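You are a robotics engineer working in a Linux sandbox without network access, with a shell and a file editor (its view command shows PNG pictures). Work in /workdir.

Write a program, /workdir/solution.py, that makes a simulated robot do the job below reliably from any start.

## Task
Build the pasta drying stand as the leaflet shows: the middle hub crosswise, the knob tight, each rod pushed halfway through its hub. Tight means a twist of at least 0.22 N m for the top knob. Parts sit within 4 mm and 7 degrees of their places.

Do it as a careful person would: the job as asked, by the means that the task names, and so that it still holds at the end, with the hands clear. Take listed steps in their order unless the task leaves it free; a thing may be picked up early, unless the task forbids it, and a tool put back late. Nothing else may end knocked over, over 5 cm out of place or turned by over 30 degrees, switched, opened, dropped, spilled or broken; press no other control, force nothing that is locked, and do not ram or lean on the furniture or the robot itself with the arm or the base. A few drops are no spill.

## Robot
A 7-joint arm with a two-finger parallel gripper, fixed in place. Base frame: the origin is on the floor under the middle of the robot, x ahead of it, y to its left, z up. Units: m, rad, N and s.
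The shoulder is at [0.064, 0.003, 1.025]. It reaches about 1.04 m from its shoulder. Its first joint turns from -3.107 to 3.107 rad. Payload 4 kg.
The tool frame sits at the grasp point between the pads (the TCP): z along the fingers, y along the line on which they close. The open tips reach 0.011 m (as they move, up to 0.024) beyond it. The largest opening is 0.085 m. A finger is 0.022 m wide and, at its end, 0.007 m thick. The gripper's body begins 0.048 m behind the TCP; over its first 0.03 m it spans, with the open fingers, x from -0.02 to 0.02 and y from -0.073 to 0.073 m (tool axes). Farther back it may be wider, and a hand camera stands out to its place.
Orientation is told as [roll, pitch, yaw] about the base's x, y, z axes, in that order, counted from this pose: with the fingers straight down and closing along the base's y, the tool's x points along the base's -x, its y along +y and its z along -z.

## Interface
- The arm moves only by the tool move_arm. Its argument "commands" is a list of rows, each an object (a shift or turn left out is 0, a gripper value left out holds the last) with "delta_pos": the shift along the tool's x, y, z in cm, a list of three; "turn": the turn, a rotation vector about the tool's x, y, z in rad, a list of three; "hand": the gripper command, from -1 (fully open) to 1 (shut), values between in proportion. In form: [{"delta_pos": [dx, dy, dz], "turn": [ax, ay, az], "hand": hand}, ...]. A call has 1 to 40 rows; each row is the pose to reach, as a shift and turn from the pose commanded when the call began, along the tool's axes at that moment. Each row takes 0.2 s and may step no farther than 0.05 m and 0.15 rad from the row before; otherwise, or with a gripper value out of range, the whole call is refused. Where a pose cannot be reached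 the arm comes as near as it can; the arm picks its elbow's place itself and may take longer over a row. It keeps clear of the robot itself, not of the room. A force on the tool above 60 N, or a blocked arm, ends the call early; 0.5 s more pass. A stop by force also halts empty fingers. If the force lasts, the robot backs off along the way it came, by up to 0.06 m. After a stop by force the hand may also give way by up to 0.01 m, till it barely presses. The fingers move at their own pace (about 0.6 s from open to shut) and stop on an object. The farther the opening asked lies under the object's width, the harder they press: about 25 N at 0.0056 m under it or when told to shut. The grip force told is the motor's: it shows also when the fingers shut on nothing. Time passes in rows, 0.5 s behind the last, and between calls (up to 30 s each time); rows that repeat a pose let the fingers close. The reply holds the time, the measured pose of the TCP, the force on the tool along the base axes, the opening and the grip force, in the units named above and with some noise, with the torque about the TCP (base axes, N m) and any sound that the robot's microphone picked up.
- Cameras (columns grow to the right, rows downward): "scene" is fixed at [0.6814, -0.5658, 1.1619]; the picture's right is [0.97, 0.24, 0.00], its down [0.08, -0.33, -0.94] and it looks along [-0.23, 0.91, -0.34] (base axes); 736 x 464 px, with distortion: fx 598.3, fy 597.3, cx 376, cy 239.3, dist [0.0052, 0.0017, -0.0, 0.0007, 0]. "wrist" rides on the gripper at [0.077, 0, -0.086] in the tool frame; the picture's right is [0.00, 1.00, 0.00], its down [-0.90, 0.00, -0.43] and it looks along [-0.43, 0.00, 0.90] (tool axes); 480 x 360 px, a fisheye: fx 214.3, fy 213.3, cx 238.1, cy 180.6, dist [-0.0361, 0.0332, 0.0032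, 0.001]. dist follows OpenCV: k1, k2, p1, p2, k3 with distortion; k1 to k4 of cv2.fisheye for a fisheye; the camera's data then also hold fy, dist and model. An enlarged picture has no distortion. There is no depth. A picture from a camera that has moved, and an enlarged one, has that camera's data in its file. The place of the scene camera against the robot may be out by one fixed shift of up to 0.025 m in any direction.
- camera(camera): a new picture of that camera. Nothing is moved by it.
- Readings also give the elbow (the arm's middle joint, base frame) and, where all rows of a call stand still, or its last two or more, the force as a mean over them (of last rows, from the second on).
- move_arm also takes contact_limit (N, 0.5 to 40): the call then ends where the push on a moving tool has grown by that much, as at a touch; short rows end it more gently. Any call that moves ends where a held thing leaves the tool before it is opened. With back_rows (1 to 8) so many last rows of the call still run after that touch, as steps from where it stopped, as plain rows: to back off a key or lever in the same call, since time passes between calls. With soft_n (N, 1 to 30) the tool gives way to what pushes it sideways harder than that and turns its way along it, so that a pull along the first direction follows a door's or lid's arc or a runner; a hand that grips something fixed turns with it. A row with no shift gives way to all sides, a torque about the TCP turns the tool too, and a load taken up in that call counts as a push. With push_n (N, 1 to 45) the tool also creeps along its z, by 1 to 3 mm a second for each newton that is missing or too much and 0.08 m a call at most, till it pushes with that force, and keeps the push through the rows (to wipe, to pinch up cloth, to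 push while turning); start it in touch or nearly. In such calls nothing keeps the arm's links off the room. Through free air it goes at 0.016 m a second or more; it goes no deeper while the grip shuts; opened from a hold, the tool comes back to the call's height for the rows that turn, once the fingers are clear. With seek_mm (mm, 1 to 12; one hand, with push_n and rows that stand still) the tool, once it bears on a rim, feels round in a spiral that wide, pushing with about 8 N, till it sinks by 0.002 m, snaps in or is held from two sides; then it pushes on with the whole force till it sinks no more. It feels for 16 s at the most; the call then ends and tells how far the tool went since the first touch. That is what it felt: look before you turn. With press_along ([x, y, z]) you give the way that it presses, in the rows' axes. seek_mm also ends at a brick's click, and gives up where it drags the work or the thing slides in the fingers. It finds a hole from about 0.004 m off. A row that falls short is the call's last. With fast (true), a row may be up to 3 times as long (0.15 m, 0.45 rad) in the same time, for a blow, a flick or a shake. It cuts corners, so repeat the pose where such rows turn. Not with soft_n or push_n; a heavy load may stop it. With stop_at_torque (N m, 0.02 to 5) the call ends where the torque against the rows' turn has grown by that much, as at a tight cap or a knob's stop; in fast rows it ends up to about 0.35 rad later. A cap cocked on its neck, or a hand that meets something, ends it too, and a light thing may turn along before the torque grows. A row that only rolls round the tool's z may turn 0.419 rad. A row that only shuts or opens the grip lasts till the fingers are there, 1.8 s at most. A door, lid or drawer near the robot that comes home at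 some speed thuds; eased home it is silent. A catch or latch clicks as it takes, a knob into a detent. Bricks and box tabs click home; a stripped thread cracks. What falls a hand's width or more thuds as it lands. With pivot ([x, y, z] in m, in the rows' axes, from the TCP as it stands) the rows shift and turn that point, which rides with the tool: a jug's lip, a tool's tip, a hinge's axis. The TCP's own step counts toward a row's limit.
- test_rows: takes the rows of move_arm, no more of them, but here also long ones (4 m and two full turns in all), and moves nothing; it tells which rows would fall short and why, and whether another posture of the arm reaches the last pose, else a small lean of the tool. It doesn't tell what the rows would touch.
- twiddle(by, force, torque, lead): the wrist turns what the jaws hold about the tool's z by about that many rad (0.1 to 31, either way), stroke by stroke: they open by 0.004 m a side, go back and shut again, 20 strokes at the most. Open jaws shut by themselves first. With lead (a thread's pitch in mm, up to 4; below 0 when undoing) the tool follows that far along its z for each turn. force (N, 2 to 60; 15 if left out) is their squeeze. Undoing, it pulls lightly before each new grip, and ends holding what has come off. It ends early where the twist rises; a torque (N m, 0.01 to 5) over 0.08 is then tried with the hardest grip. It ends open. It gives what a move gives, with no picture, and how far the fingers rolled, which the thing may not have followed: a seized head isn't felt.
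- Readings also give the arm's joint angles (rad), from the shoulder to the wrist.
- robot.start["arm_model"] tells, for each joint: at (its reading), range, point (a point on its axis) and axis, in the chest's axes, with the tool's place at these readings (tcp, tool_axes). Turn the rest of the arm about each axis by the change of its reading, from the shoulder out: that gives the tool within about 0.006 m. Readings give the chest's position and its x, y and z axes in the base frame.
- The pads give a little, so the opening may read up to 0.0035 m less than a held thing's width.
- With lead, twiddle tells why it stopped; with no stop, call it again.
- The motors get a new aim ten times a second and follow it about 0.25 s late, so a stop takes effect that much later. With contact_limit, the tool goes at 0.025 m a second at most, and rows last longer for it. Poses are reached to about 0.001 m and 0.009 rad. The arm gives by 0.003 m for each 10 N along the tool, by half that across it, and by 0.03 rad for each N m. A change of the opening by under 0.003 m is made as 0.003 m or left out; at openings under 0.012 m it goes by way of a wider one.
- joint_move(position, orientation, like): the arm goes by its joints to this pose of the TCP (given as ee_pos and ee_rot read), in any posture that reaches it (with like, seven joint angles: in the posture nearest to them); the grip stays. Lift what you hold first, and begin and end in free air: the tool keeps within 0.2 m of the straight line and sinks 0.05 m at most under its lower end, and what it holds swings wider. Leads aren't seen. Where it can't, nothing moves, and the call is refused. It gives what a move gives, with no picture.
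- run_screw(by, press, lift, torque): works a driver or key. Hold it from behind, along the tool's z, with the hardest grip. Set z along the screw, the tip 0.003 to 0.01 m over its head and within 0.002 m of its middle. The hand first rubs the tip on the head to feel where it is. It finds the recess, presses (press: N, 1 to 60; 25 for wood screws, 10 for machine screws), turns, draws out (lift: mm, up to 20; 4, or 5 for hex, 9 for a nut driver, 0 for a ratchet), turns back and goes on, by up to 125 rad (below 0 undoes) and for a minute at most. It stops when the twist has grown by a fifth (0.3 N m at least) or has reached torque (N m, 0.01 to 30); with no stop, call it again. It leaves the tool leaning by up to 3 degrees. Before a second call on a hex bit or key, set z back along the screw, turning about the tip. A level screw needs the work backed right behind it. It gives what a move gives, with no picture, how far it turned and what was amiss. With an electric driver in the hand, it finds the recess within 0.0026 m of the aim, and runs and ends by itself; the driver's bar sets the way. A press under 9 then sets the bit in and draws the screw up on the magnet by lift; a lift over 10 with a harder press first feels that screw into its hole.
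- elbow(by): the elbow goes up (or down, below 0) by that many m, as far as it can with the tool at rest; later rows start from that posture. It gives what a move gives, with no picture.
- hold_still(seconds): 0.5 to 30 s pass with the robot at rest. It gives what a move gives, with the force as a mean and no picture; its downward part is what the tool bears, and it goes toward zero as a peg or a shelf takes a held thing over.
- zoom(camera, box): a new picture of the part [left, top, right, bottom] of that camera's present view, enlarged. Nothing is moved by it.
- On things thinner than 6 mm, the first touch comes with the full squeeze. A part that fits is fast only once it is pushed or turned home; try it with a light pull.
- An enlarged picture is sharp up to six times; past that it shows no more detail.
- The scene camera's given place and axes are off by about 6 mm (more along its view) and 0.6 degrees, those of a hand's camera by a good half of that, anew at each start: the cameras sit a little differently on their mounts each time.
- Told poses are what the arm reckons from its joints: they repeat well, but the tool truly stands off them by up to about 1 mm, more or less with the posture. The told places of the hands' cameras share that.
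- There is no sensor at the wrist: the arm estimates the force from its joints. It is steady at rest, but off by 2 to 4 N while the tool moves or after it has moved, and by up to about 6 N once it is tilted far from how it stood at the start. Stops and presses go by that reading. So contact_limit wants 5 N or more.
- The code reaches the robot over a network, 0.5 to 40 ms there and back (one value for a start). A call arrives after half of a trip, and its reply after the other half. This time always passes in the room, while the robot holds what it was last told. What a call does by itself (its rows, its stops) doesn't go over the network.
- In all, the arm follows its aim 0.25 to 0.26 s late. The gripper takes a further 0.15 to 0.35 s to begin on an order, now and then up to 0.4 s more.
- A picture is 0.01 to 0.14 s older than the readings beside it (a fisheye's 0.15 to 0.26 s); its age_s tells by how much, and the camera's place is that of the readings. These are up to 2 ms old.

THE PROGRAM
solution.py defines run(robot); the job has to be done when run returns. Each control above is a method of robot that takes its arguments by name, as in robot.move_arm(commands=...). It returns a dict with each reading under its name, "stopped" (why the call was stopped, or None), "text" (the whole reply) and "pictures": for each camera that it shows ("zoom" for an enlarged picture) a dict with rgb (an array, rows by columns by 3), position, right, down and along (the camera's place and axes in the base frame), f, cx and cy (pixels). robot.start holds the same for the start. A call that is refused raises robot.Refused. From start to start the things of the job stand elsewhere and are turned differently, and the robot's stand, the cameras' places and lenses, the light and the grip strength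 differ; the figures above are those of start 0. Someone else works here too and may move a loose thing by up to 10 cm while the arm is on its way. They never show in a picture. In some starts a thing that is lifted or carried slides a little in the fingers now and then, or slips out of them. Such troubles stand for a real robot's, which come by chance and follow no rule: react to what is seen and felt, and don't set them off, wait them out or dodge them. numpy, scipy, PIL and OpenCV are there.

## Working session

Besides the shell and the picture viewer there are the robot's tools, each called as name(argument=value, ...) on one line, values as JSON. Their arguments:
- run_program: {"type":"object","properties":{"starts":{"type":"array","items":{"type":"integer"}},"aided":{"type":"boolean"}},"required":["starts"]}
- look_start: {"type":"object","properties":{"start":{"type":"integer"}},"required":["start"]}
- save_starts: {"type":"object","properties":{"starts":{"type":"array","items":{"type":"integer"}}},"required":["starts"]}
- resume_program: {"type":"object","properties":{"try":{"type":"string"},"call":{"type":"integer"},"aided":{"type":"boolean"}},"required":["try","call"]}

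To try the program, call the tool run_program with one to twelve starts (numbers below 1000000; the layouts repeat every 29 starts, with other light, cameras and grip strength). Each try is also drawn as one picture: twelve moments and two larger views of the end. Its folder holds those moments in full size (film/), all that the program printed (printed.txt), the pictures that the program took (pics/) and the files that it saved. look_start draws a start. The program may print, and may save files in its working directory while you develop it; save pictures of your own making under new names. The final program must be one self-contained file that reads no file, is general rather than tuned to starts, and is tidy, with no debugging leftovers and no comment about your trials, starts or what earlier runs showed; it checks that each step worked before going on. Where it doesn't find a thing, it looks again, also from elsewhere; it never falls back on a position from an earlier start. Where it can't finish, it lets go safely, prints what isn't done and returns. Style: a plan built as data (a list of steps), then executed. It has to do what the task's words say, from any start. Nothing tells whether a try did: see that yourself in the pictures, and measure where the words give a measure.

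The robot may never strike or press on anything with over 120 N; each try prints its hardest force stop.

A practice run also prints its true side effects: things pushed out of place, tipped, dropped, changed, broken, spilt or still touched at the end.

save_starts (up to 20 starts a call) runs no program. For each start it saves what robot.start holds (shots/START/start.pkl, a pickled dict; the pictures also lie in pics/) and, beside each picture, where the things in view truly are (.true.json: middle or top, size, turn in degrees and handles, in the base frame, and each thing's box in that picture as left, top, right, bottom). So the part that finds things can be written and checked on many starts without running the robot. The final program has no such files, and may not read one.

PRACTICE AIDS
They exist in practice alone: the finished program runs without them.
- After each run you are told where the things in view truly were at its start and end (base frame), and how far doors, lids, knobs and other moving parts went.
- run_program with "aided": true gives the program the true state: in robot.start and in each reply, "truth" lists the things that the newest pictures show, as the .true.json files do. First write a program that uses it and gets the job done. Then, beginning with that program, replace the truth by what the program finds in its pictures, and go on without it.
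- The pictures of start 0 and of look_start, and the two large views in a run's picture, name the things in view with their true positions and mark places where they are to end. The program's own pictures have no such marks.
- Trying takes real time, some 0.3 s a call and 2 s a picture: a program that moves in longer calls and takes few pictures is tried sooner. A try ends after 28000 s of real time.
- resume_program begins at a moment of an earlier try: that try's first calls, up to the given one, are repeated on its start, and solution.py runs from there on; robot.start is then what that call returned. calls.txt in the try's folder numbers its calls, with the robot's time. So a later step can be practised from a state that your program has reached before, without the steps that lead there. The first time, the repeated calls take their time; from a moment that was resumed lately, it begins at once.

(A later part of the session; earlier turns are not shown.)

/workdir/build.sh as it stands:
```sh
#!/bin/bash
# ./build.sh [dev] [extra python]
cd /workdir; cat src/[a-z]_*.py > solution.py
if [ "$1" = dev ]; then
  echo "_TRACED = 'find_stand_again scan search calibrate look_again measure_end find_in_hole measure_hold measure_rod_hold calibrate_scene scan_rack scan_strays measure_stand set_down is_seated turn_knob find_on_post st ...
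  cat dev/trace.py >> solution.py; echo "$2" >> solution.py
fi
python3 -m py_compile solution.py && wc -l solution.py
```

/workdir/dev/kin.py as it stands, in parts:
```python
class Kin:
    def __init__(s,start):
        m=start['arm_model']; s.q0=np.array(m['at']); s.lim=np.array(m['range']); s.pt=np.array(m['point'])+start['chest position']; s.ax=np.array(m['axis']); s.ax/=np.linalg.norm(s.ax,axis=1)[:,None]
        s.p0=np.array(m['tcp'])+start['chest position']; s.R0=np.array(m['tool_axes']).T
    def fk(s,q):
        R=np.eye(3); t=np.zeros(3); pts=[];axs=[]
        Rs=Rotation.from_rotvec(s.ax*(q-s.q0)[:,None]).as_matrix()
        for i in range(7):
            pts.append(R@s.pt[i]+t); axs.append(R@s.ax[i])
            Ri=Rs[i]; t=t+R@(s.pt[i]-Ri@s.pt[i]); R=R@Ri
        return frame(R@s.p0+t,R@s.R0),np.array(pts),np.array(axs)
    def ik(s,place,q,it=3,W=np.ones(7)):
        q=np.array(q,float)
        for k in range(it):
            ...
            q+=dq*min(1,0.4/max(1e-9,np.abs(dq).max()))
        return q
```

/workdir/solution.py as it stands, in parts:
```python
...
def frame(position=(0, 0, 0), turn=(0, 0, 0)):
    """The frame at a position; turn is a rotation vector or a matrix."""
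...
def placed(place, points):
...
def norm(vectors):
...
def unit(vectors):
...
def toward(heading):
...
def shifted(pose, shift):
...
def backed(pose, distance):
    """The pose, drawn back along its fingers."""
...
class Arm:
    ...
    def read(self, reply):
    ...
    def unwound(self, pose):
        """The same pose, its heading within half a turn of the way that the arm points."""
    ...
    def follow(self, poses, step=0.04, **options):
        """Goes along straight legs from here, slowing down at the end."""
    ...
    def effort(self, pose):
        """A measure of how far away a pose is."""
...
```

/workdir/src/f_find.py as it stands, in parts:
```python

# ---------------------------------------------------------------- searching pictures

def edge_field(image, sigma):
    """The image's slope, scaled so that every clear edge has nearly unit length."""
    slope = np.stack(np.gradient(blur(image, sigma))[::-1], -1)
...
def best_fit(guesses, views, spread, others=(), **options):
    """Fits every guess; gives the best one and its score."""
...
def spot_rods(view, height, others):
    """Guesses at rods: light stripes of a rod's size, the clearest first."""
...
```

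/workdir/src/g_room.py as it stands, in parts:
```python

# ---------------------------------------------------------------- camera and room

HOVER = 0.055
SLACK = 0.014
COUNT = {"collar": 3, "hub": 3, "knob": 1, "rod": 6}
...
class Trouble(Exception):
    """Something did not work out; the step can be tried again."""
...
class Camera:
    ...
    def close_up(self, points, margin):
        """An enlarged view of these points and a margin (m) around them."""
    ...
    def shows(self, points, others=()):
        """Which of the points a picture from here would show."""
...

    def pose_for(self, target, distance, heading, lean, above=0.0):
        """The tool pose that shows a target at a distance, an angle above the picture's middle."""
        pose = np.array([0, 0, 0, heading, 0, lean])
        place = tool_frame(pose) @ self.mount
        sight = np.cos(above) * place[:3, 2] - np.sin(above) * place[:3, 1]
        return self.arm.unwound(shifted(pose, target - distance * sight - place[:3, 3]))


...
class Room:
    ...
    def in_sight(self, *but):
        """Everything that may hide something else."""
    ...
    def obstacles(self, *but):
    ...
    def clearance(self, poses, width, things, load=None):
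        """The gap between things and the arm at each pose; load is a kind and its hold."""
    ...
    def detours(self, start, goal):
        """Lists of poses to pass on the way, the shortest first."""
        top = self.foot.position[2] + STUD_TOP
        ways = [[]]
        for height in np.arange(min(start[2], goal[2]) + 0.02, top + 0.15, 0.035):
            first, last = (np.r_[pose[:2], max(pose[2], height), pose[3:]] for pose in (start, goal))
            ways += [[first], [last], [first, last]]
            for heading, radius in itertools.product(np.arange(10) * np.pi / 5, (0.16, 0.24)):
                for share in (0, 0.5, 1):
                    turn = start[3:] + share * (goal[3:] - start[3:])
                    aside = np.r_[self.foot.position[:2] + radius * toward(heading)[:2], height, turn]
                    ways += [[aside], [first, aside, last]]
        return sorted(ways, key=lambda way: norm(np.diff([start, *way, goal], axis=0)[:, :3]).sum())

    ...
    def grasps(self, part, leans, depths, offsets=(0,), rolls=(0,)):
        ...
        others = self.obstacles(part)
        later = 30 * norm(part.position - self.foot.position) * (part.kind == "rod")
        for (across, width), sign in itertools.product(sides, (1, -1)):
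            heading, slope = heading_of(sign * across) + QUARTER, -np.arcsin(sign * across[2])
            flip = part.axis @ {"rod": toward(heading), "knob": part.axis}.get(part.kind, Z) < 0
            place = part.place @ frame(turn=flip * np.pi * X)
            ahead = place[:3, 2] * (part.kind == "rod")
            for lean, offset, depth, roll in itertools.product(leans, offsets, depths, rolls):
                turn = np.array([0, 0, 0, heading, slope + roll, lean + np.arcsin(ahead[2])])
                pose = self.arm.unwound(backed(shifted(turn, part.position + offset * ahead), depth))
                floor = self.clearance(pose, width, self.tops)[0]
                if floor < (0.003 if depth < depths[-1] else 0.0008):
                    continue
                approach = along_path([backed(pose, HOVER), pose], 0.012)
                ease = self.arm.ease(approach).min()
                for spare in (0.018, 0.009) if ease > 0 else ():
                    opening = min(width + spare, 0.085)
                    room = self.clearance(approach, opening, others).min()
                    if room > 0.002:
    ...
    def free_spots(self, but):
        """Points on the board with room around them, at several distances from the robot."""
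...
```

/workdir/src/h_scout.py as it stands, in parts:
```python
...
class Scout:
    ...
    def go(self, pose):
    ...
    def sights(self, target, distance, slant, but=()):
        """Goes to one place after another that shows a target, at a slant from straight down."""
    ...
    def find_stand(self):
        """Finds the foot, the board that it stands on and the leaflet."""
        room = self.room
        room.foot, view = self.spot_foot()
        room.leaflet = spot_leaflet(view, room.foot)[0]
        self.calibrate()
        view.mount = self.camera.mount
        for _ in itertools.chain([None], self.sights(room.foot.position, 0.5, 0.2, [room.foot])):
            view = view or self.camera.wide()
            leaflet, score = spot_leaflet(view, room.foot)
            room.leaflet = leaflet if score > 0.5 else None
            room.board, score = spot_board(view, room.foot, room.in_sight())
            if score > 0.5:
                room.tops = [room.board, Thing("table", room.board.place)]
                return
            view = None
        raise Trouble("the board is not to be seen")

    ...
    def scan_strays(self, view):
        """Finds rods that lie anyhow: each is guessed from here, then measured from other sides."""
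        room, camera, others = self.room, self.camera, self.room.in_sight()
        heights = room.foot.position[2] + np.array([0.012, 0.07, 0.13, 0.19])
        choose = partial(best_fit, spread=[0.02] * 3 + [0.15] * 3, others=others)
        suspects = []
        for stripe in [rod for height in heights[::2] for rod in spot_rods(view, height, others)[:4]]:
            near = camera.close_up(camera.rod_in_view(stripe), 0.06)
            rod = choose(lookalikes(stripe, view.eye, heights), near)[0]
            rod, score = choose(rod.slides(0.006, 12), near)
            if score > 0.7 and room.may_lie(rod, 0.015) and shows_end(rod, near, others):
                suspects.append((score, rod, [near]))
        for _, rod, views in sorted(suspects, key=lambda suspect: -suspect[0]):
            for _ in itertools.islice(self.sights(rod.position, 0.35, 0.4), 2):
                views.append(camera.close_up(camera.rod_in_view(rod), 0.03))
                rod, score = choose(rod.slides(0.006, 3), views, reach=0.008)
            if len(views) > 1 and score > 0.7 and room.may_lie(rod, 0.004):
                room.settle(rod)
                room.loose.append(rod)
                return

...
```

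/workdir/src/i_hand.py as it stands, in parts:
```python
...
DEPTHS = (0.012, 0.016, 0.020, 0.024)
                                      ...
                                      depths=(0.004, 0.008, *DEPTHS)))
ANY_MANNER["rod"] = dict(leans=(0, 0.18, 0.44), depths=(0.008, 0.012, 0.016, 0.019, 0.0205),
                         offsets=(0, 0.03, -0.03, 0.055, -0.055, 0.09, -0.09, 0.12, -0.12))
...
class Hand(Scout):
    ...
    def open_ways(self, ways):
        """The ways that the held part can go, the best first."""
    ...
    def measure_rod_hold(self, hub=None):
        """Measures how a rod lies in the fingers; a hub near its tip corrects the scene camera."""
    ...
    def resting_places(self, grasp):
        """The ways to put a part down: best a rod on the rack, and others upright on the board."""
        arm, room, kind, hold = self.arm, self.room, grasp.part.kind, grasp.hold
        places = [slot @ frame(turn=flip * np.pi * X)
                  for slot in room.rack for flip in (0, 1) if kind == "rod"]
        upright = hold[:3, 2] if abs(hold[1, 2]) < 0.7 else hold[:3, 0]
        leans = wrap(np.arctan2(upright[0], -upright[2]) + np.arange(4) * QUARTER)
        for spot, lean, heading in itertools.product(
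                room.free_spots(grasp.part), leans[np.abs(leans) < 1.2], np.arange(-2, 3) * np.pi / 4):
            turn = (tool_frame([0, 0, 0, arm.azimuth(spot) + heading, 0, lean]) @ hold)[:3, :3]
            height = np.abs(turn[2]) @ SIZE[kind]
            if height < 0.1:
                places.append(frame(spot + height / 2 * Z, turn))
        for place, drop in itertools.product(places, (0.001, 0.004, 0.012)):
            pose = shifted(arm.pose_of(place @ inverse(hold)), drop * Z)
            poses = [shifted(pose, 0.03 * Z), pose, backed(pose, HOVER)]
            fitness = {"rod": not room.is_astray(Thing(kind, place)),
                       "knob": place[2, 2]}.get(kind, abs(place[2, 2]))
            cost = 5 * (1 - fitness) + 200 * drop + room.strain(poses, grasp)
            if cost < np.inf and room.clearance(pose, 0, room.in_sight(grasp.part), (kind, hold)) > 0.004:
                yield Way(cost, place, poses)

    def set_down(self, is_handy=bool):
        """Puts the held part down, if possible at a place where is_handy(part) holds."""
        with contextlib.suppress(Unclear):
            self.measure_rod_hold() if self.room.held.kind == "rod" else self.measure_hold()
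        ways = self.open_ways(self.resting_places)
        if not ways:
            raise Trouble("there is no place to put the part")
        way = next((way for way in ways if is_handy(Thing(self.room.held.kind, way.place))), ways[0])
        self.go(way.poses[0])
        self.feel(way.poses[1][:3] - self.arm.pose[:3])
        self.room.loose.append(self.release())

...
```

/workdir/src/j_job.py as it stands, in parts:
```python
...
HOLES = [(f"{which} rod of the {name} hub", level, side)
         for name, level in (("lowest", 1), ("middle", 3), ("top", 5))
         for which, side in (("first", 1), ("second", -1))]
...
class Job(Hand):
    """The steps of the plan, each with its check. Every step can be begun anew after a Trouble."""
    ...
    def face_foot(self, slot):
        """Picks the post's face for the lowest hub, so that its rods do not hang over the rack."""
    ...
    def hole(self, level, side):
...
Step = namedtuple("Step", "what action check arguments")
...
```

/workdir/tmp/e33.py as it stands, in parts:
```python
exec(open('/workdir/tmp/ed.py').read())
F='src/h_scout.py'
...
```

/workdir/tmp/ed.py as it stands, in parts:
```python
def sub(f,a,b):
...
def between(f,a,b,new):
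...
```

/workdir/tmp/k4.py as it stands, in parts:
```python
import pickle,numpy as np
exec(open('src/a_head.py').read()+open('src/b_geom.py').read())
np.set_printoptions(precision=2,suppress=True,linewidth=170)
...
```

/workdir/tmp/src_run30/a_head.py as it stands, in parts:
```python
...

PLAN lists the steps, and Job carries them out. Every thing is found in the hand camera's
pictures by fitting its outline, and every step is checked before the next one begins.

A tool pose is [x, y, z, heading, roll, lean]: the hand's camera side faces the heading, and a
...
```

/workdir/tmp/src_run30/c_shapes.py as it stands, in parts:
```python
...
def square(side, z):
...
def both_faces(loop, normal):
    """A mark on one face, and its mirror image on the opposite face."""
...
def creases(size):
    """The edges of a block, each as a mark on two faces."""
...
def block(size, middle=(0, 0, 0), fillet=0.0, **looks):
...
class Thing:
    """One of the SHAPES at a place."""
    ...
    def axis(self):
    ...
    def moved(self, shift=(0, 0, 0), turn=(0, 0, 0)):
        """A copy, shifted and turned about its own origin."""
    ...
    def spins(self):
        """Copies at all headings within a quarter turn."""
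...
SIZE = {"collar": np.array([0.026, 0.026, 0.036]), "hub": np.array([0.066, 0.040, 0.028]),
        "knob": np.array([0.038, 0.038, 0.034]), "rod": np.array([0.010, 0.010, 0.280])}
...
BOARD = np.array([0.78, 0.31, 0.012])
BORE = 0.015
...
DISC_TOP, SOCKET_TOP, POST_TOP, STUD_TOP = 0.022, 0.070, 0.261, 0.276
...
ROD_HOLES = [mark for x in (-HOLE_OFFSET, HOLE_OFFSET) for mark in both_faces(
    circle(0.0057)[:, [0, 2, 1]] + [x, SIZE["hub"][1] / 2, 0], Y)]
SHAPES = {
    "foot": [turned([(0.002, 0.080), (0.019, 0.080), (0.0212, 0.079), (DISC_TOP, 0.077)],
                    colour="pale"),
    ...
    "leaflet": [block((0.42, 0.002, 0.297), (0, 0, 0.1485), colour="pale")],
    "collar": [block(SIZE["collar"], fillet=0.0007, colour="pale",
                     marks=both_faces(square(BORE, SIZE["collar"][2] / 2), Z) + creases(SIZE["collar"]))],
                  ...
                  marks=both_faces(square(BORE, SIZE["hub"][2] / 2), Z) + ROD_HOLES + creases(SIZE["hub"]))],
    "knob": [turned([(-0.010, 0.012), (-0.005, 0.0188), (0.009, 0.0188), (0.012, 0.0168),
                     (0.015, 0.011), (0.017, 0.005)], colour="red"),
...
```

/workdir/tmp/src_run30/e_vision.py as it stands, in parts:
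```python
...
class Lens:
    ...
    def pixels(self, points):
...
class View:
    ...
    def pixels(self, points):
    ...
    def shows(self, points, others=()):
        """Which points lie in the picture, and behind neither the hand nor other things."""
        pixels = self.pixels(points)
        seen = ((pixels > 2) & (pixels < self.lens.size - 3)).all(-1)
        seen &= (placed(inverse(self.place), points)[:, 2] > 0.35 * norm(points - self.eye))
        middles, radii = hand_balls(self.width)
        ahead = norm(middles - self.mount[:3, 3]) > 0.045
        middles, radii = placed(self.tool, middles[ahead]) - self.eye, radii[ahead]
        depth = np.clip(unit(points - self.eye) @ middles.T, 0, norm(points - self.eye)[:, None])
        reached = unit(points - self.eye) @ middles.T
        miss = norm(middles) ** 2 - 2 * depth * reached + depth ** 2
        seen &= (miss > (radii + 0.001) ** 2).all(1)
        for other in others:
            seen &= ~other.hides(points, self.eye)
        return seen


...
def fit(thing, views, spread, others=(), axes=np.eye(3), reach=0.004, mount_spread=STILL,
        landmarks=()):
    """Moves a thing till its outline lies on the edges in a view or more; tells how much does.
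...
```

```bash
cd /workdir && cat dev/drop2.py dev/drop.py dev/trace.py dev/lib.py tmp/ed.py tmp/s4.py
```

```text
# dev: drop collars and hubs once somewhere on their way; probe the knob's tightness
TRIES = 6
_E = dict(done=set(), level=None, legs=0, at=0, rng=None)
_pp = Job.put_on_post
def _pp2(self, level):
    if _E['rng'] is None: _E['rng'] = np.random.default_rng(int(self.room.foot.position[1] * 1e6))
    _E['level'] = level; _E['legs'] = 0; _E['at'] = _E['rng'].choice([1, 2, 2, 3, 3, 4, 5, 6, 7, 99] if level < 6 else [6, 7, 99])
    try: return _pp(self, level)
    finally: _E['level'] = None
Job.put_on_post = _pp2
_mg3 = Scout.mind_grip
def _mg4(self):
    room, arm = self.room, self.arm
    if room.held and _E['level'] is not None and _E['level'] not in _E['done']:
        room.in_sight(); off = np.abs(placed(inverse(room.board.place), room.held.position)[:2])
        near = norm((room.held.position - room.foot.position)[:2]) < 0.003 and room.held.position[2] < 1.04
        if _E['legs'] >= _E['at'] and (off < BOARD[:2] / 2 - [0.02, 0.05]).all() and (_E['level'] < 6 or near):
            _E['done'].add(_E['level']); _log('DROP', room.held.kind, (room.held.position - room.foot.position) * 1000)
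            arm.open_to(arm.width + 0.008); arm.read(self.robot.hold_still(seconds=1)); arm.open_to(0); arm.read(self.robot.hold_still(seconds=1))
        _E['legs'] += 1
    return _mg3(self)
Scout.mind_grip = _mg4
_tk = Job.turn_knob
def _tk2(self):
    _tk(self)
    if self.is_tight:
        arm = self.arm
        def yaws():
            self.robot.camera(camera='scene'); return [(t['name'], t['yaw']) for t in _S['truth'] if t['name'] in ('top knob', 'marble foot')]
        self.surround_knob(); _log('PROBE before', yaws()); arm.open_to(0)
        r = self.robot.hold_still(seconds=1); _log('PROBE rest', r['wrist_torque'])
        for k in range(8):
            r = arm.read(self.robot.move_arm(commands=[{'turn': [0, 0, 0.012]}])); _log('PROBE', np.array(r['wrist_torque']) * 100, yaws())
            if abs(r['wrist_torque'][2]) > 0.28: break
        arm.open_to(0.054)
Job.turn_knob = _tk2
# dev: drop each rod once somewhere on its way
TRIES = 5
_D = dict(done=set(), hole=None, legs=0, at=0, rng=None)
_fr = Job.start_rod
def _sr(self, level, side):
    if _D['rng'] is None: _D['rng'] = np.random.default_rng(int(self.room.foot.position[0] * 1e6))
    _D['hole'] = (level, side); _D['legs'] = 0; _D['at'] = _D['rng'].choice([0, 1, 1, 2, 2, 3, 4])
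    try: return _fr(self, level, side)
    finally: _D['hole'] = None
Job.start_rod = _sr
_mg = Scout.mind_grip
def _mg2(self):
    room, arm = self.room, self.arm
    if room.held and _D['hole'] and _D['hole'] not in _D['done']:
        room.in_sight(); off = np.abs(placed(inverse(room.board.place), room.held.position)[:2])
        hole = self.hole(*_D['hole'])
        if _D['legs'] >= _D['at'] and (off < BOARD[:2] / 2 - [0.02, 0.07]).all() and room.held.distance(hole) > 0.04:
            _D['done'].add(_D['hole']); _log('DROP', room.held.position * 1000, room.held.axis)
            arm.open_to(0.02); arm.open_to(0); arm.read(self.robot.hold_still(seconds=2))
        _D['legs'] += 1
    return _mg(self)
Scout.mind_grip = _mg2


# ---- dev tracing
import pickle as _pickle, time as _time, traceback as _tb, sys as _sys
np.set_printoptions(precision=1, suppress=True, linewidth=200)
_L = open('log.txt', 'w'); _Q = open('q.txt', 'w'); _S = dict(t=0, n=0, depth=0, truth=None, job=None, views=[], t0=_time.time(), quiet=0)
_NAMES = {'marble foot': 'foot', 'collar': 'collar', 'hub': 'hub', 'top knob': 'knob', 'drying rod': 'rod'}
def _log(*a): print('%6.1f #%d %s' % (_S['t'], _S['n'], ' ' * _S['depth']), *a, file=_L, flush=True)
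def _err(thing):
    T = [t for t in _S['truth'] or [] if _NAMES.get(t['name']) == thing.kind]
    if not T: return ''
    c = lambda t: np.array(t['centre']) - (0.138 * Z if thing.kind == 'foot' else 0)
    t = min(T, key=lambda t: norm(c(t) - thing.position))
    extra = ''
    if thing.kind == 'rod' and 'foot_top_z' in t:
        lo, hi = t['foot_top_z']; ends = sorted(thing.position[2] + s * 0.14 * thing.axis[2] for s in (-1, 1))
        extra = ' ends %s' % (np.array([ends[0] - lo - 0.005, ends[1] - hi + 0.005]) * 1000)
    return 'err %s tilt %s' % ((thing.position - c(t)) * 1000, t['tilt']) + extra
class _Robot:
    def __init__(s, r): s.r, s.start, s.Refused = r, r.start, r.Refused
    def __getattr__(s, name):
        def call(**kw):
            _S['n'] += 1; r = getattr(s.r, name)(**kw); _S['t'] = r.get('t', _S['t'])
            if r.get('truth'): _S['truth'] = r['truth']
            if r.get('stopped') or r.get('heard') or name == 'twiddle':
                _log('!!', name, (r.get('stopped') or '').replace('the force on the tool changed by as much as was asked', 'CONTACT').split(';')[0], r.get('heard'), r.get('ee_pos'), r.get('grip_width'), r.get('fingers rolled', ''), r.get('joint angles') if name == 'twiddle' else '')
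            if name in ('move_arm', 'joint_move', 'elbow', 'twiddle'):
                print(_S['n'], name, len(kw.get('commands', ())), r.get('ee_pos'), r.get('joint angles'), r.get('contact_force'), r.get('grip_width'), [l for l in r['text'].split('\n') if 'out of reach' in l], file=_Q, flush=True)
            if name in ('camera', 'zoom'): _S['pic'] = list(r['pictures'].values())[0]
            return r
        return call
def _wrap(cls, name, show=lambda a: ''):
    f = getattr(cls, name)
    def g(self, *a, **k):
        _log(name, show(a)); _S['depth'] += 1
        try: return f(self, *a, **k)
        except Trouble as e:
            if not getattr(e, 'seen', 0): _log('TROUBLE', e); e.seen = 1
            raise
        finally: _S['depth'] -= 1
    setattr(cls, name, g)
_P = lambda p: '%s %s' % (np.round(p[:3] * 1000).astype(int), np.round(np.degrees(p[3:])).astype(int))
_wrap(Scout, 'go', lambda a: _P(a[0]))
_wrap(Job, 'carry_out', lambda a: '===== %s (real %d)' % (a[0].what, _time.time() - _S['t0']))
_wrap(Hand, 'close_on', lambda a: '%s %s w %.3f cost %.2f' % (a[0].part.kind, _P(a[0].pose), a[0].width, a[0].cost))
for _n in _TRACED: _wrap(next(c for c in (Scout, Hand, Job) if _n in c.__dict__), _n)
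def _keep(f):
    def g(self, *a):
        v = f(self, *a); p = dict(_S['pic']); p['png'] = cv2.imencode('.jpg', p.pop('rgb'), [1, 96])[1].tobytes(); v.number = len(_S['views']); _S['view'] = v
        _S['views'].append(dict(name=self.name, pic=p, place=v.tool.copy(), mount=v.mount.copy(), width=v.width, truth=_S['truth'], n=_S['n'], fits=[]))
        return v
    return g
Camera.wide, Camera.close_up = _keep(Camera.wide), _keep(Camera.close_up)
def _note(what, thing, first, view, score, others):
    view = np.atleast_1d(view)[-1]
    _log('%s v%d %s %.2f' % (what, view.number, thing.kind, score), thing.position * 1000, 'moved', (thing.position - first[:3, 3]) * 1000,
         np.degrees(turn_of(thing.place @ inverse(first))), _err(thing))
    _S['views'][view.number]['fits'].append(dict(kind=thing.kind, place=thing.place.copy(), first=first, score=score, mount=view.mount.copy(), others=[(o.kind, o.place.copy()) for o in others]))
_fit, _best_fit, _identify = fit, best_fit, identify
def fit(thing, views, spread, others=(), *a, **k):
    first = thing.place.copy(); score = _fit(thing, views, spread, others, *a, **k)
    _S.setdefault('fits', []).append((thing.position.copy(), score))
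    if not _S['quiet']: _note('fit', thing, first, views, score, others)
    return score
def best_fit(guesses, views, spread, others=(), **k):
    view = views
    first = guesses[len(guesses) // 2].place.copy() if guesses else None
    _S['quiet'] += 1; thing, score = _best_fit(guesses, view, spread, others, **k); _S['quiet'] -= 1
    if thing and not _S['quiet']: _note('best/%d' % len(guesses), thing, first, view, score, others)
    return thing, score
def identify(view, kinds, position, heights, others):
    _S['quiet'] += 1; thing, score = _identify(view, kinds, position, heights, others); _S['quiet'] -= 1
    if thing: _note('identify', thing, frame(position), view, score, others)
    return thing, score
_mh = Hand.measure_hold
def _mh2(self):
    self.room.in_sight(); first = self.arm.place @ self.room.hold; _S['quiet'] += 1; _S['fits'] = []
    try: _mh(self)
    finally: _S['quiet'] -= 1
    t = Thing(self.room.held.kind, self.arm.place @ self.room.hold)
    _note('hold', t, first, _S['view'], min(_S['fits'], key=lambda f: norm(f[0] - t.position))[1], self.room.in_sight(self.room.held))
Hand.measure_hold = _mh2
_run = run
def run(robot):
    try: _run(_Robot(robot))
    except Exception: _log(_tb.format_exc()); print(_tb.format_exc()[-600:])
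    finally: _pickle.dump(_S['views'], open('views.pkl', 'wb')); _log('real', _time.time() - _S['t0'])
import sys,glob; sys.path.insert(0,'/workdir/dev')
from data import *
import time
exec(''.join(open(f).read() for f in sorted(glob.glob('/workdir/src/[a-z]_*.py'))))
np.set_printoptions(precision=2,suppress=True,linewidth=200)
MOUNT0=frame((0.077,0,-0.086),Rotation.from_matrix(np.array([[0,1,0],[-.9028,0,-.43],[-.43,0,.9028]]).T).as_matrix())
def mkview(it,mount=MOUNT0,told='tcp'):
    p=it['pic']
    tool=it['place'] if told=='tcp' else frame(p['position'],Rotation.from_matrix(np.c_[p['right'],p['down'],p['along']]).as_matrix())@inverse(MOUNT0)
    return View(p,tool,mount,it['width'])
def draw(view,things,others=(),k=1):
    im=cv2.resize(np.clip(view.rgb,0,255).astype(np.uint8),None,fx=k,fy=k,interpolation=cv2.INTER_CUBIC)
    for t in things:
        o=Outline(t,view,others)
        if len(o.points)==0: continue
        o.match(2)
        for p,w,d in zip(o.pixels,o.weights,o.offsets):
            cv2.circle(im,tuple(np.round(((p+.5)*k-.5)*16).astype(int).tolist()),16,(0,255,0) if w>.3 and abs(d)<1.2 else (0,0,255),-1,cv2.LINE_AA,4)
    return im
NAMES={'marble foot':'foot','collar':'collar','hub':'hub','top knob':'knob','drying rod':'rod'}
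def true_things(truth,kind=None):
    out=[]
    for t in truth:
        k=NAMES.get(t['name'])
        if k is None or (kind and k!=kind): continue
        c=np.array(t['centre'],float); R=Rotation.from_euler('ZX',[t['yaw'],t['tilt']],degrees=True).as_matrix()
        if k=='foot': c[2]-=0.138
        out.append(Thing(k,frame(c,R)))
    return out

def views(run):
    V=pickle.load(open(glob.glob(f'/workdir/runs/{run}/views.pkl')[0],'rb'))
    for it in V: it['pic']['rgb']=cv2.imdecode(np.frombuffer(it['pic']['png'],np.uint8),1)
    return V
def vw(it,k=-1): return View(it['pic'],it['place'],it['fits'][k]['mount'] if it['fits'] else it['mount'],it['width'])
def things_of(f): return Thing(f['kind'],f['place'].copy()),[Thing(k,p) for k,p in f['others']]
def show(V,ids,k=-1,cols=4,size=(400,400),raw=False):
    ims=[];lab=[]
    for i in ids:
        i,kk=(i if isinstance(i,tuple) else (i,k)); it=V[i]; v=vw(it,kk)
        if it['fits'] and not raw: t,o=things_of(it['fits'][kk]); ims.append(draw(v,[t],o)); lab.append('v%d %s %.2f'%(i,t.kind,it['fits'][kk]['score']))
        else: ims.append(it['pic']['rgb']); lab.append('v%d'%i)
    sheet(ims,cols=cols,size=size,labels=lab)

def rebuild(run,V,i,k=-1):
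    """A Job whose room is as at view i."""
    n=int(run.split('start')[1])%29
    class R:
        class Refused(Exception): pass
        start=pickle.load(open(f'/workdir/shots/{n}/start.pkl','rb'))
    job=Job(R); room=job.room; job.arm.place=V[i]['place']; job.arm.pose=job.arm.pose_of(V[i]['place']); job.arm.width=V[i]['width']
    t,o=things_of(V[i]['fits'][k])
    room.foot=next(x for x in o if x.kind=='foot'); room.leaflet=next((x for x in o if x.kind=='leaflet'),None)
    on=lambda x: norm((x.position-room.foot.position)[:2])<0.03 and x.position[2]>0.82
    room.stack=[x for x in o if x.kind in('collar','hub','knob') and on(x)]
    room.rods={j:x for j,x in enumerate(o) if x.kind=='rod' and on(x)}
    room.loose=[x for x in o if x.kind in COUNT and not on(x)]
    room.board=[things_of(f)[0] for it in V for f in it['fits'] if f['kind']=='board'][-1]; room.tops=[room.board,Thing('table',room.board.place)]
    T=json.load(open(f'/workdir/shots/{n}/pics/000_scene.true.json'))['things']
    room.rack=[rod_frame(x.position,toward(np.pi/4)) for x in true_things(T,'rod')]
    room.fixtures[1:]=[Thing('rails',p) for p in room.rack]
    return job,t
def sub(f,a,b):
    f='/workdir/'+f; s=open(f).read(); assert s.count(a)==1,(f,a,s.count(a))
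    open(f,'w').write(s.replace(a,b))
def between(f,a,b,new):
    f='/workdir/'+f; s=open(f).read(); i=s.index(a); j=s.index(b,i+1) if b else len(s)
    open(f,'w').write(s[:i]+new+s[j:])
import sys,re
for r in sys.argv[1:]:
    print('==',r)
    L=open(f'/workdir/runs/{r}/log.txt').read().split('\n')
    for i,l in enumerate(L):
        if 'DROP' in l or 'TROUBLE' in l and 'slipped' not in l or 'set_down' in l or ('close_on rod' in l and int(re.search(r'\[ *\d+ +-?\d+ +(\d+)',l).group(1))<850): print(re.sub(r'\s+',' ',l)[:110])
```

```bash
cd /workdir && cp -r src tmp/src_pre_tidy && awk 'length > 100 {print FILENAME":"FNR": "length}' src/*.py | wc -l && awk 'length > 100 {print FILENAME":"FNR": "$0}' src/*.py; cat > tmp/unused.py <<'E'
import ast,re,collections
s=open('/workdir/solution.py').read()
t=ast.parse(s)
names=collections.Counter(re.findall(r'[A-Za-z_]\w*',re.sub(r'"""[\s\S]*?"""|#.*','',s)))
for n,c in names.items():
    if c==1: print(n,end=' ')
print()
for f in ast.walk(t):
    if isinstance(f,ast.FunctionDef):
        st={n.id for n in ast.walk(f) if isinstance(n,ast.Name) and isinstance(n.ctx,ast.Store)}|{a.arg for a in f.args.args}
        ld={n.id for n in ast.walk(f) if isinstance(n,ast.Name) and isinstance(n.ctx,ast.Load)}
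        if st-ld-{'_','self'}: print(f.name,st-ld-{'_','self'})
E
./build.sh; python3 tmp/unused.py
```

```text
36
src/c_shapes.py:143:                      marks=both_faces(square(BORE, SIZE["collar"][2] / 2), Z) + creases(SIZE["collar"]))],
src/c_shapes.py:145:                   marks=both_faces(square(BORE, SIZE["hub"][2] / 2), Z) + ROD_HOLES + creases(SIZE["hub"]))],
src/c_shapes.py:159:     knuckle, joint = np.array([face + 0.0235, tip - 0.051]), np.array([0.058, -0.063 - 0.28 * width])
src/c_shapes.py:178:     spans = [np.linspace(-half, half, int(np.ceil(half / radius)) + 1) for half in SIZE[kind] / 2 - radius]
src/e_vision.py:87:     lengths = norm(np.cross(ends - loop, unit(loop + ends - 2 * eye))) / norm((loop + ends) / 2 - eye)
src/e_vision.py:117:         seen = view.shows(placed(thing.place, points), [each for each in others if each is not thing])
src/e_vision.py:133:         strength = np.maximum(norm(np.gradient(colours, axis=1)) - norm(strips[2] - strips[0]) / 3, 0)
src/e_vision.py:151:         return np.sum((self.view.lens.pixels(points) - self.pixels) * self.normals, 1) - self.offsets
src/e_vision.py:188:             weights = trust / (1 + ((miss + slopes @ step) / tolerance) ** 2) ** 2 / (10 * tolerance ** 2)
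src/f_find.py:79:         guesses.append(Thing("foot", frame(view.eye + scale * (above.points[at] - view.eye) - DISC_TOP * Z)))
src/f_find.py:139:         other, better = best_fit(leaning, view, [0.01, 0.01, 0.01, 0.3, 0.3, 0.3], others, reach=0.006)
src/f_find.py:158:         scores.append(cv2.warpAffine(stripe, turn, size, flags=cv2.WARP_INVERSE_MAP | cv2.INTER_LINEAR))
src/g_room.py:193:         return self.clearance(self.arm.pose, self.arm.width, self.obstacles() + self.tops, self.load)[0]
src/g_room.py:200:             first, last = (np.r_[pose[:2], max(pose[2], height), pose[3:]] for pose in (start, goal))
src/g_room.py:205:                     aside = np.r_[self.foot.position[:2] + radius * toward(heading)[:2], height, turn]
src/g_room.py:240:             sides = [side for side in zip(part.place[:3, :3].T, SIZE[part.kind]) if abs(side[0][2]) < 0.6]
src/g_room.py:250:                 pose = self.arm.unwound(backed(shifted(turn, part.position + offset * ahead), depth))
src/g_room.py:260:                         cost = (2 * abs(lean - leans[0]) + 3 * abs(roll) + 40 * abs(depth - depths[0]) + 15 * width
src/g_room.py:277:         spots = placed(self.board.place, spots[(np.abs(spots[:, :2]) < BOARD[:2] / 2 - 0.04).all(1)])
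src/h_scout.py:90:                 foot, score = best_fit(foot.spins(), self.camera.close_up(foot.position + 0.1 * Z, 0.13),
src/h_scout.py:153:             alike = [thing for thing in room.in_sight() if thing.solids[0].colour in (colour, "pale")
src/h_scout.py:182:         for stripe in [rod for height in heights[::2] for rod in spot_rods(view, height, others)[:4]]:
src/h_scout.py:200:         lengthwise = [placed(room.board.place, [x, y, 0]) for y in (0, 0.2, -0.2) for x in (-0.25, 0, 0.25)]
src/h_scout.py:260:         foot, view = room.foot.moved(), self.camera.close_up(room.foot.position + POST_TOP * Z, 0.02)
src/h_scout.py:261:         score = fit(foot, view, [0.002, 0.002, 0, 0, 0, 0.05], room.in_sight(room.foot), reach=0.003)
src/h_scout.py:267:         """Looks from above for the foot, and for its heading at the highest hub or else the post."""
src/h_scout.py:276:                 found, score = best_fit([mark.moved(turn=yaw * Z) for yaw in np.arange(-4, 5) * 0.17],
src/i_hand.py:10: ANY_MANNER = dict.fromkeys(SIZE, dict(leans=(0, 0.18, -0.18, 0.35, -0.35, 0.5, -0.5, 0.6, 0.7, -0.7, 0.87, -0.87),
src/i_hand.py:154:                 room.free_spots(grasp.part), leans[np.abs(leans) < 1.2], np.arange(-2, 3) * np.pi / 4):
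src/i_hand.py:165:             if cost < np.inf and room.clearance(pose, 0, room.in_sight(grasp.part), (kind, hold)) > 0.004:
src/i_hand.py:175:         way = next((way for way in ways if is_handy(Thing(self.room.held.kind, way.place))), ways[0])
src/j_job.py:44:             self.face_foot(min(room.rack, key=lambda place: norm(place[:3, 3] - room.foot.position)))
src/j_job.py:119:         found, score = best_fit(guesses, view, [0.002, 0.002, 0.005, 0.1, 0.1, 0.2], room.in_sight())
src/j_job.py:176:         arm.follow([np.r_[arm.pose[:3], azimuth, 0, 0.05], np.r_[arm.pose[:3] + 0.045 * Z, azimuth, 0, 0.25]])
src/j_job.py:274:         for _ in itertools.islice(self.sights(self.hole(level, side), 0.36, 0.2, room.in_sight()), 2):
src/j_job.py:385:     *[Step(f"push the {name} halfway through", Job.fit_rod, Job.is_centred, hole) for name, *hole in HOLES],
1948 solution.py
collections functools numpy scipy spatial transform ndim as_rotvec tile extend endpoint combinations convexHull returnPoints ceil arm_model tcp ee_rot ee_pos grip_width apply delta_pos hold_still seconds joint_move orientation fy cx cy tan fisheye polyval dist remap borderMode BORDER_REPLICATE GaussianBlur log cumsum searchsorted object median set flatnonzero atleast_1d solve full_like resize interpolation INTER_NEAREST erode dilate argwhere nan sort isfinite nan_to_num take_along_axis getRotationMatrix2D borderType BORDER_CONSTANT flags WARP_INVERSE_MAP radians Exception made was down setter diff elif slipped should argsort s map fromkeys iter close keeps moving can taken super copy multiply onto twiddle force lead has too into its cannot gripped isinstance find crosswise third screw tight push see that every still draw run enumerate Not done join The built 
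```

```bash
cd /workdir && time python3 dev/fake.py 13 27 2>&1 | tail -30
```

```text
13 True 1628 16s q3 0.55 lim 0.13 short 0 el 8 -0.4:3/55 0.4:3/60 0.4:7/74 -0.2:0/85 0.4:4/28 0.3:1/85 
27 True 1766 33s q3 0.91 lim 0.06 short 0 el 17 -0.4:1/50 0.6:4/79 0.4:6/83 0.6:1/48 0.4:7/90 -0.1:0/86 0.4:0/44 0.4:5/43 -0.8:1/36 0.5:1/29 -0.4:4/91 0.4:5/42 -0.4:4/37 0.4:0/28 0.4:1/50 0.5:1/61 -0.8:34/82 
real	0m49.500s
user	0m49.481s
sys	0m0.160s
```

```bash
cd /workdir && cat > tmp/tidy1.py <<'E'
exec(open('/workdir/tmp/ed.py').read())
sub('src/a_head.py','''PLAN lists the steps, and Job carries them out. Every thing is found in the hand camera's
pictures by fitting its outline, and every step is checked before the next one begins.
''','''PLAN lists the steps, and Job carries them out. Every thing is found by fitting its outline to
the hand camera's pictures; the scene camera adds a side view of a held rod. Every step is
checked before the next one begins.
''')
f='src/c_shapes.py'
sub(f,'''SHAPES = {
''','''BLOCK_MARKS = {kind: both_faces(square(BORE, SIZE[kind][2] / 2), Z) + holes + creases(SIZE[kind])
               for kind, holes in (("collar", []), ("hub", ROD_HOLES))}
SHAPES = {
''')
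between(f,'    "collar": [block(SIZE["collar"]','    "knob": [turned','''    "collar": [block(SIZE["collar"], fillet=0.0007, colour="pale", marks=BLOCK_MARKS["collar"])],
    "hub": [block(SIZE["hub"], fillet=0.0007, colour="red", marks=BLOCK_MARKS["hub"])],
''')
sub(f,'''    knuckle, joint = np.array([face + 0.0235, tip - 0.051]), np.array([0.058, -0.063 - 0.28 * width])
''','''    knuckle, joint = (face + 0.0235, tip - 0.051), (0.058, -0.063 - 0.28 * width)
''')
sub(f,'''    spans = [np.linspace(-half, half, int(np.ceil(half / radius)) + 1) for half in SIZE[kind] / 2 - radius]
''','''    spans = [np.linspace(-half, half, int(np.ceil(half / radius)) + 1)
             for half in SIZE[kind] / 2 - radius]
''')
f='src/e_vision.py'
sub(f,'''        depth = np.clip(unit(points - self.eye) @ middles.T, 0, norm(points - self.eye)[:, None])
        reached = unit(points - self.eye) @ middles.T
''','''        reached = unit(points - self.eye) @ middles.T
        depth = np.clip(reached, 0, norm(points - self.eye)[:, None])
''')
sub(f,'''    lengths = norm(np.cross(ends - loop, unit(loop + ends - 2 * eye))) / norm((loop + ends) / 2 - eye)
''','''    rays = (loop + ends) / 2 - eye
    lengths = norm(np.cross(ends - loop, unit(rays))) / norm(rays)
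''')
sub(f,'''        seen = view.shows(placed(thing.place, points), [each for each in others if each is not thing])
''','''        others = [other for other in others if other is not thing]
        seen = view.shows(placed(thing.place, points), others)
''')
sub(f,'''        strength = np.maximum(norm(np.gradient(colours, axis=1)) - norm(strips[2] - strips[0]) / 3, 0)
''','''        lengthwise = norm(strips[2] - strips[0]) / 3
        strength = np.maximum(norm(np.gradient(colours, axis=1)) - lengthwise, 0)
''')
sub(f,'''        return np.sum((self.view.lens.pixels(points) - self.pixels) * self.normals, 1) - self.offsets
''','''        shifts = self.view.lens.pixels(points) - self.pixels
        return np.sum(shifts * self.normals, 1) - self.offsets
''')
sub(f,'''            weights = trust / (1 + ((miss + slopes @ step) / tolerance) ** 2) ** 2 / (10 * tolerance ** 2)
''','''            left = (miss + slopes @ step) / tolerance
            weights = trust / (1 + left ** 2) ** 2 / (10 * tolerance ** 2)
''')
f='src/f_find.py'
sub(f,'''
# ---------------------------------------------------------------- searching pictures
''','''

# ---------------------------------------------------------------- searching pictures
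''')
sub(f,'''        guesses.append(Thing("foot", frame(view.eye + scale * (above.points[at] - view.eye) - DISC_TOP * Z)))
''','''        top = view.eye + scale * (above.points[at] - view.eye)
        guesses.append(Thing("foot", frame(top - DISC_TOP * Z)))
''')
sub(f,'''        other, better = best_fit(leaning, view, [0.01, 0.01, 0.01, 0.3, 0.3, 0.3], others, reach=0.006)
''','''        other, better = best_fit(leaning, view, [0.01] * 3 + [0.3] * 3, others, reach=0.006)
''')
sub(f,'''        scores.append(cv2.warpAffine(stripe, turn, size, flags=cv2.WARP_INVERSE_MAP | cv2.INTER_LINEAR))
''','''        scores.append(cv2.warpAffine(stripe, cv2.invertAffineTransform(turn), size))
''')
f='src/g_room.py'
sub(f,'''

# ---------------------------------------------------------------- camera and room
''' if open('/workdir/'+f).read().startswith('\n\n') else '''
# ---------------------------------------------------------------- camera and room
''','''

# ---------------------------------------------------------------- camera and room
''')
sub(f,'lean, above=0.0):','lean, above):')
sub(f,'''        return self.clearance(self.arm.pose, self.arm.width, self.obstacles() + self.tops, self.load)[0]
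''','''        things = self.obstacles() + self.tops
        return self.clearance(self.arm.pose, self.arm.width, things, self.load)[0]
''')
between(f,'            first, last = (np.r_[pose[:2], max(pose[2]','        return sorted(ways','''            first, last = (shifted(pose, max(height - pose[2], 0) * Z) for pose in (start, goal))
            ways += [[first], [last], [first, last]]
            for heading, radius in itertools.product(np.arange(10) * np.pi / 5, (0.16, 0.24)):
                spot = self.foot.position + radius * toward(heading)
                for share in (0, 0.5, 1):
                    aside = np.r_[spot[:2], height, start[3:] + share * (goal[3:] - start[3:])]
                    ways += [[aside], [first, aside, last]]
''')
sub(f,'''            sides = [side for side in zip(part.place[:3, :3].T, SIZE[part.kind]) if abs(side[0][2]) < 0.6]
''','''            sides = [(axis, width) for axis, width in zip(part.place[:3, :3].T, SIZE[part.kind])
                     if abs(axis[2]) < 0.6]
''')
sub(f,'''                turn = np.array([0, 0, 0, heading, slope + roll, lean + np.arcsin(ahead[2])])
                pose = self.arm.unwound(backed(shifted(turn, part.position + offset * ahead), depth))
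''','''                turn = [heading, slope + roll, lean + np.arcsin(ahead[2])]
                pose = self.arm.unwound(backed(np.r_[part.position + offset * ahead, turn], depth))
''')
sub(f,'''                        cost = (2 * abs(lean - leans[0]) + 3 * abs(roll) + 40 * abs(depth - depths[0]) + 15 * width
                                + 10 * abs(offset - offsets[0]) - 60 * min(room, spare / 2)
                                + 2 * max(0.2 - ease, 0) + self.arm.effort(pose) + later)
''','''                        cost = (2 * abs(lean - leans[0]) + 40 * abs(depth - depths[0])
                                + 10 * abs(offset - offsets[0]) + 3 * abs(roll) + 15 * width
                                + 2 * max(0.2 - ease, 0) - 60 * min(room, spare / 2)
                                + self.arm.effort(pose) + later)
''')
sub(f,'''        spots = placed(self.board.place, spots[(np.abs(spots[:, :2]) < BOARD[:2] / 2 - 0.04).all(1)])
''','''        is_inside = (np.abs(spots[:, :2]) < BOARD[:2] / 2 - 0.04).all(1)
        spots = placed(self.board.place, spots[is_inside])
''')
f='src/h_scout.py'
sub(f,'''                foot, score = best_fit(foot.spins(), self.camera.close_up(foot.position + 0.1 * Z, 0.13),
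                                       [0.01, 0.01, 0.02, 0, 0, 0.1], reach=0.01)
''','''                near = self.camera.close_up(foot.position + 0.1 * Z, 0.13)
                foot, score = best_fit(foot.spins(), near, [0.01, 0.01, 0.02, 0, 0, 0.1],
                                       reach=0.01)
''')
sub(f,'''            alike = [thing for thing in room.in_sight() if thing.solids[0].colour in (colour, "pale")
                     and (colour == "pale" or thing is not room.foot)]
''','''            alike = [thing for thing in room.in_sight()
                     if thing.solids[0].colour in (colour, "pale")
                     and (colour == "pale" or thing is not room.foot)]
''')
sub(f,'''        suspects = []
        for stripe in [rod for height in heights[::2] for rod in spot_rods(view, height, others)[:4]]:
''','''        stripes = [rod for height in heights[::2] for rod in spot_rods(view, height, others)[:4]]
        suspects = []
        for stripe in stripes:
''')
sub(f,'''        lengthwise = [placed(room.board.place, [x, y, 0]) for y in (0, 0.2, -0.2) for x in (-0.25, 0, 0.25)]
        nearest = sorted(lengthwise[:3], key=lambda spot: norm(spot - arm.pose[:3]))
        tours = [self.sights(spot, 0.42, 0, room.in_sight()) for spot in nearest + lengthwise[3:]]
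''','''        spots = [placed(room.board.place, [x, y, 0])
                 for y in (0, 0.2, -0.2) for x in (-0.25, 0, 0.25)]
        spots[:3] = sorted(spots[:3], key=lambda spot: norm(spot - arm.pose[:3]))
        tours = [self.sights(spot, 0.42, 0, room.in_sight()) for spot in spots]
''')
sub(f,'''        room = self.room
        foot, view = room.foot.moved(), self.camera.close_up(room.foot.position + POST_TOP * Z, 0.02)
        score = fit(foot, view, [0.002, 0.002, 0, 0, 0, 0.05], room.in_sight(room.foot), reach=0.003)
        if score < 0.6:
            raise StandMoved
''','''        room = self.room
        foot, others = room.foot.moved(), room.in_sight(room.foot)
        view = self.camera.close_up(foot.position + POST_TOP * Z, 0.02)
        if fit(foot, view, [0.002, 0.002, 0, 0, 0, 0.05], others, reach=0.003) < 0.6:
            raise StandMoved
''')
sub(f,'''"""Looks from above for the foot, and for its heading at the highest hub or else the post."""''','''"""Looks from above for the foot; the highest hub, or else the post, tells its heading."""''')
sub(f,'''                found, score = best_fit([mark.moved(turn=yaw * Z) for yaw in np.arange(-4, 5) * 0.17],
                                        camera.close_up(mark.corners, 0.02),
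''','''                guesses = [mark.moved(turn=yaw * Z) for yaw in np.arange(-4, 5) * 0.17]
                found, score = best_fit(guesses, camera.close_up(mark.corners, 0.02),
''')
f='src/i_hand.py'
between(f,'ANY_MANNER = dict.fromkeys','ANY_MANNER["rod"]','''ANY_LEAN = (0, 0.18, -0.18, 0.35, -0.35, 0.5, -0.5, 0.6, 0.7, -0.7, 0.87, -0.87)
ANY_MANNER = dict.fromkeys(SIZE, dict(leans=ANY_LEAN, depths=(0.004, 0.008, *DEPTHS)))
''')
sub(f,'''        for spot, lean, heading in itertools.product(
                room.free_spots(grasp.part), leans[np.abs(leans) < 1.2], np.arange(-2, 3) * np.pi / 4):
''','''        leans, headings = leans[np.abs(leans) < 1.2], np.arange(-2, 3) * np.pi / 4
        for spot, lean, heading in itertools.product(room.free_spots(grasp.part), leans, headings):
''')
sub(f,'''        for place, drop in itertools.product(places, (0.001, 0.004, 0.012)):
''','''        others = room.in_sight(grasp.part)
        for place, drop in itertools.product(places, (0.001, 0.004, 0.012)):
''')
sub(f,'room.clearance(pose, 0, room.in_sight(grasp.part), (kind, hold)) > 0.004','room.clearance(pose, 0, others, (kind, hold)) > 0.004')
between(f,'''        with contextlib.suppress(Unclear):
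            self.measure_rod_hold() if''','        self.go(way.poses[0])','''        kind = self.room.held.kind
        measure = self.measure_rod_hold if kind == "rod" else self.measure_hold
        with contextlib.suppress(Unclear):
            measure()
        ways = self.open_ways(self.resting_places)
        if not ways:
            raise Trouble("there is no place to put the part")
        way = next((way for way in ways if is_handy(Thing(kind, way.place))), ways[0])
''')
f='src/j_job.py'
sub(f,'''            self.face_foot(min(room.rack, key=lambda place: norm(place[:3, 3] - room.foot.position)))
''','''            self.face_foot(min(room.rack, key=lambda slot: norm(slot[:3, 3] - room.foot.position)))
''')
sub(f,'''        found, score = best_fit(guesses, view, [0.002, 0.002, 0.005, 0.1, 0.1, 0.2], room.in_sight())
''','''        found, score = best_fit(guesses, view, [0.002, 0.002, 0.005, 0.1, 0.1, 0.2],
                                room.in_sight())
''')
sub(f,'''        arm.follow([np.r_[arm.pose[:3], azimuth, 0, 0.05], np.r_[arm.pose[:3] + 0.045 * Z, azimuth, 0, 0.25]])
''','''        arm.follow([np.r_[arm.pose[:3] + rise * Z, azimuth, 0, lean]
                    for rise, lean in ((0, 0.05), (0.045, 0.25))])
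''')
sub(f,'''        room = self.room
        for _ in itertools.islice(self.sights(self.hole(level, side), 0.36, 0.2, room.in_sight()), 2):
''','''        room, hole = self.room, self.hole(level, side)
        for _ in itertools.islice(self.sights(hole, 0.36, 0.2, room.in_sight()), 2):
''')
sub(f,'''    *[Step(f"push the {name} halfway through", Job.fit_rod, Job.is_centred, hole) for name, *hole in HOLES],
''','''    *[Step(f"push the {name} halfway through", Job.fit_rod, Job.is_centred, hole)
      for name, *hole in HOLES],
''')
E
python3 tmp/tidy1.py && ./build.sh && awk 'length > 100 {print FILENAME":"FNR": "$0}' src/*.py; grep -n -B3 '^# ------' solution.py | head -80; python3 dev/fake.py 13 | tail
```

```text
1972 solution.py
17-from scipy.spatial.transform import Rotation
18-
19-
20:# ---------------------------------------------------------------- geometry
--
109-    return np.array(result)
110-
111-
112:# ---------------------------------------------------------------- shapes
--
291-    return middles, np.full(len(middles), radius)
292-
293-
294:# ---------------------------------------------------------------- the arm
--
411-        return True
412-
413-
414:# ---------------------------------------------------------------- fitting shapes to pictures
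--
611-    return float(agreement.sum() / max(sum(outline.worths.sum() for outline in outlines), 40))
612-
613-
614:# ---------------------------------------------------------------- searching pictures
--
796-    return any(len(tip) > 2 and tip.mean() > 0.6 for tip in tips)
797-
798-
799:# ---------------------------------------------------------------- camera and room
--
1082-                for wanted in (0.48, 0.57, 0.66)]
1083-
1084-
1085:# ---------------------------------------------------------------- finding things
--
1366-                    return room.move_stand(found.place @ inverse(mark.place) @ room.foot.place)
1367-
1368-
1369:# ---------------------------------------------------------------- handling parts
--
1571-        raise Trouble(f"no {kind} can be taken")
1572-
1573-
1574:# ---------------------------------------------------------------- the job
13 True 1628 18s q3 0.55 lim 0.13 short 0 el 8 -0.4:3/55 0.4:3/60 0.4:7/74 -0.2:0/85 0.4:4/28 0.3:1/85 
```

```bash
cd /workdir && cp -r src tmp/src_run33 && ./build.sh dev "$(cat dev/drop2.py)"
```

```text
2096 solution.py
```

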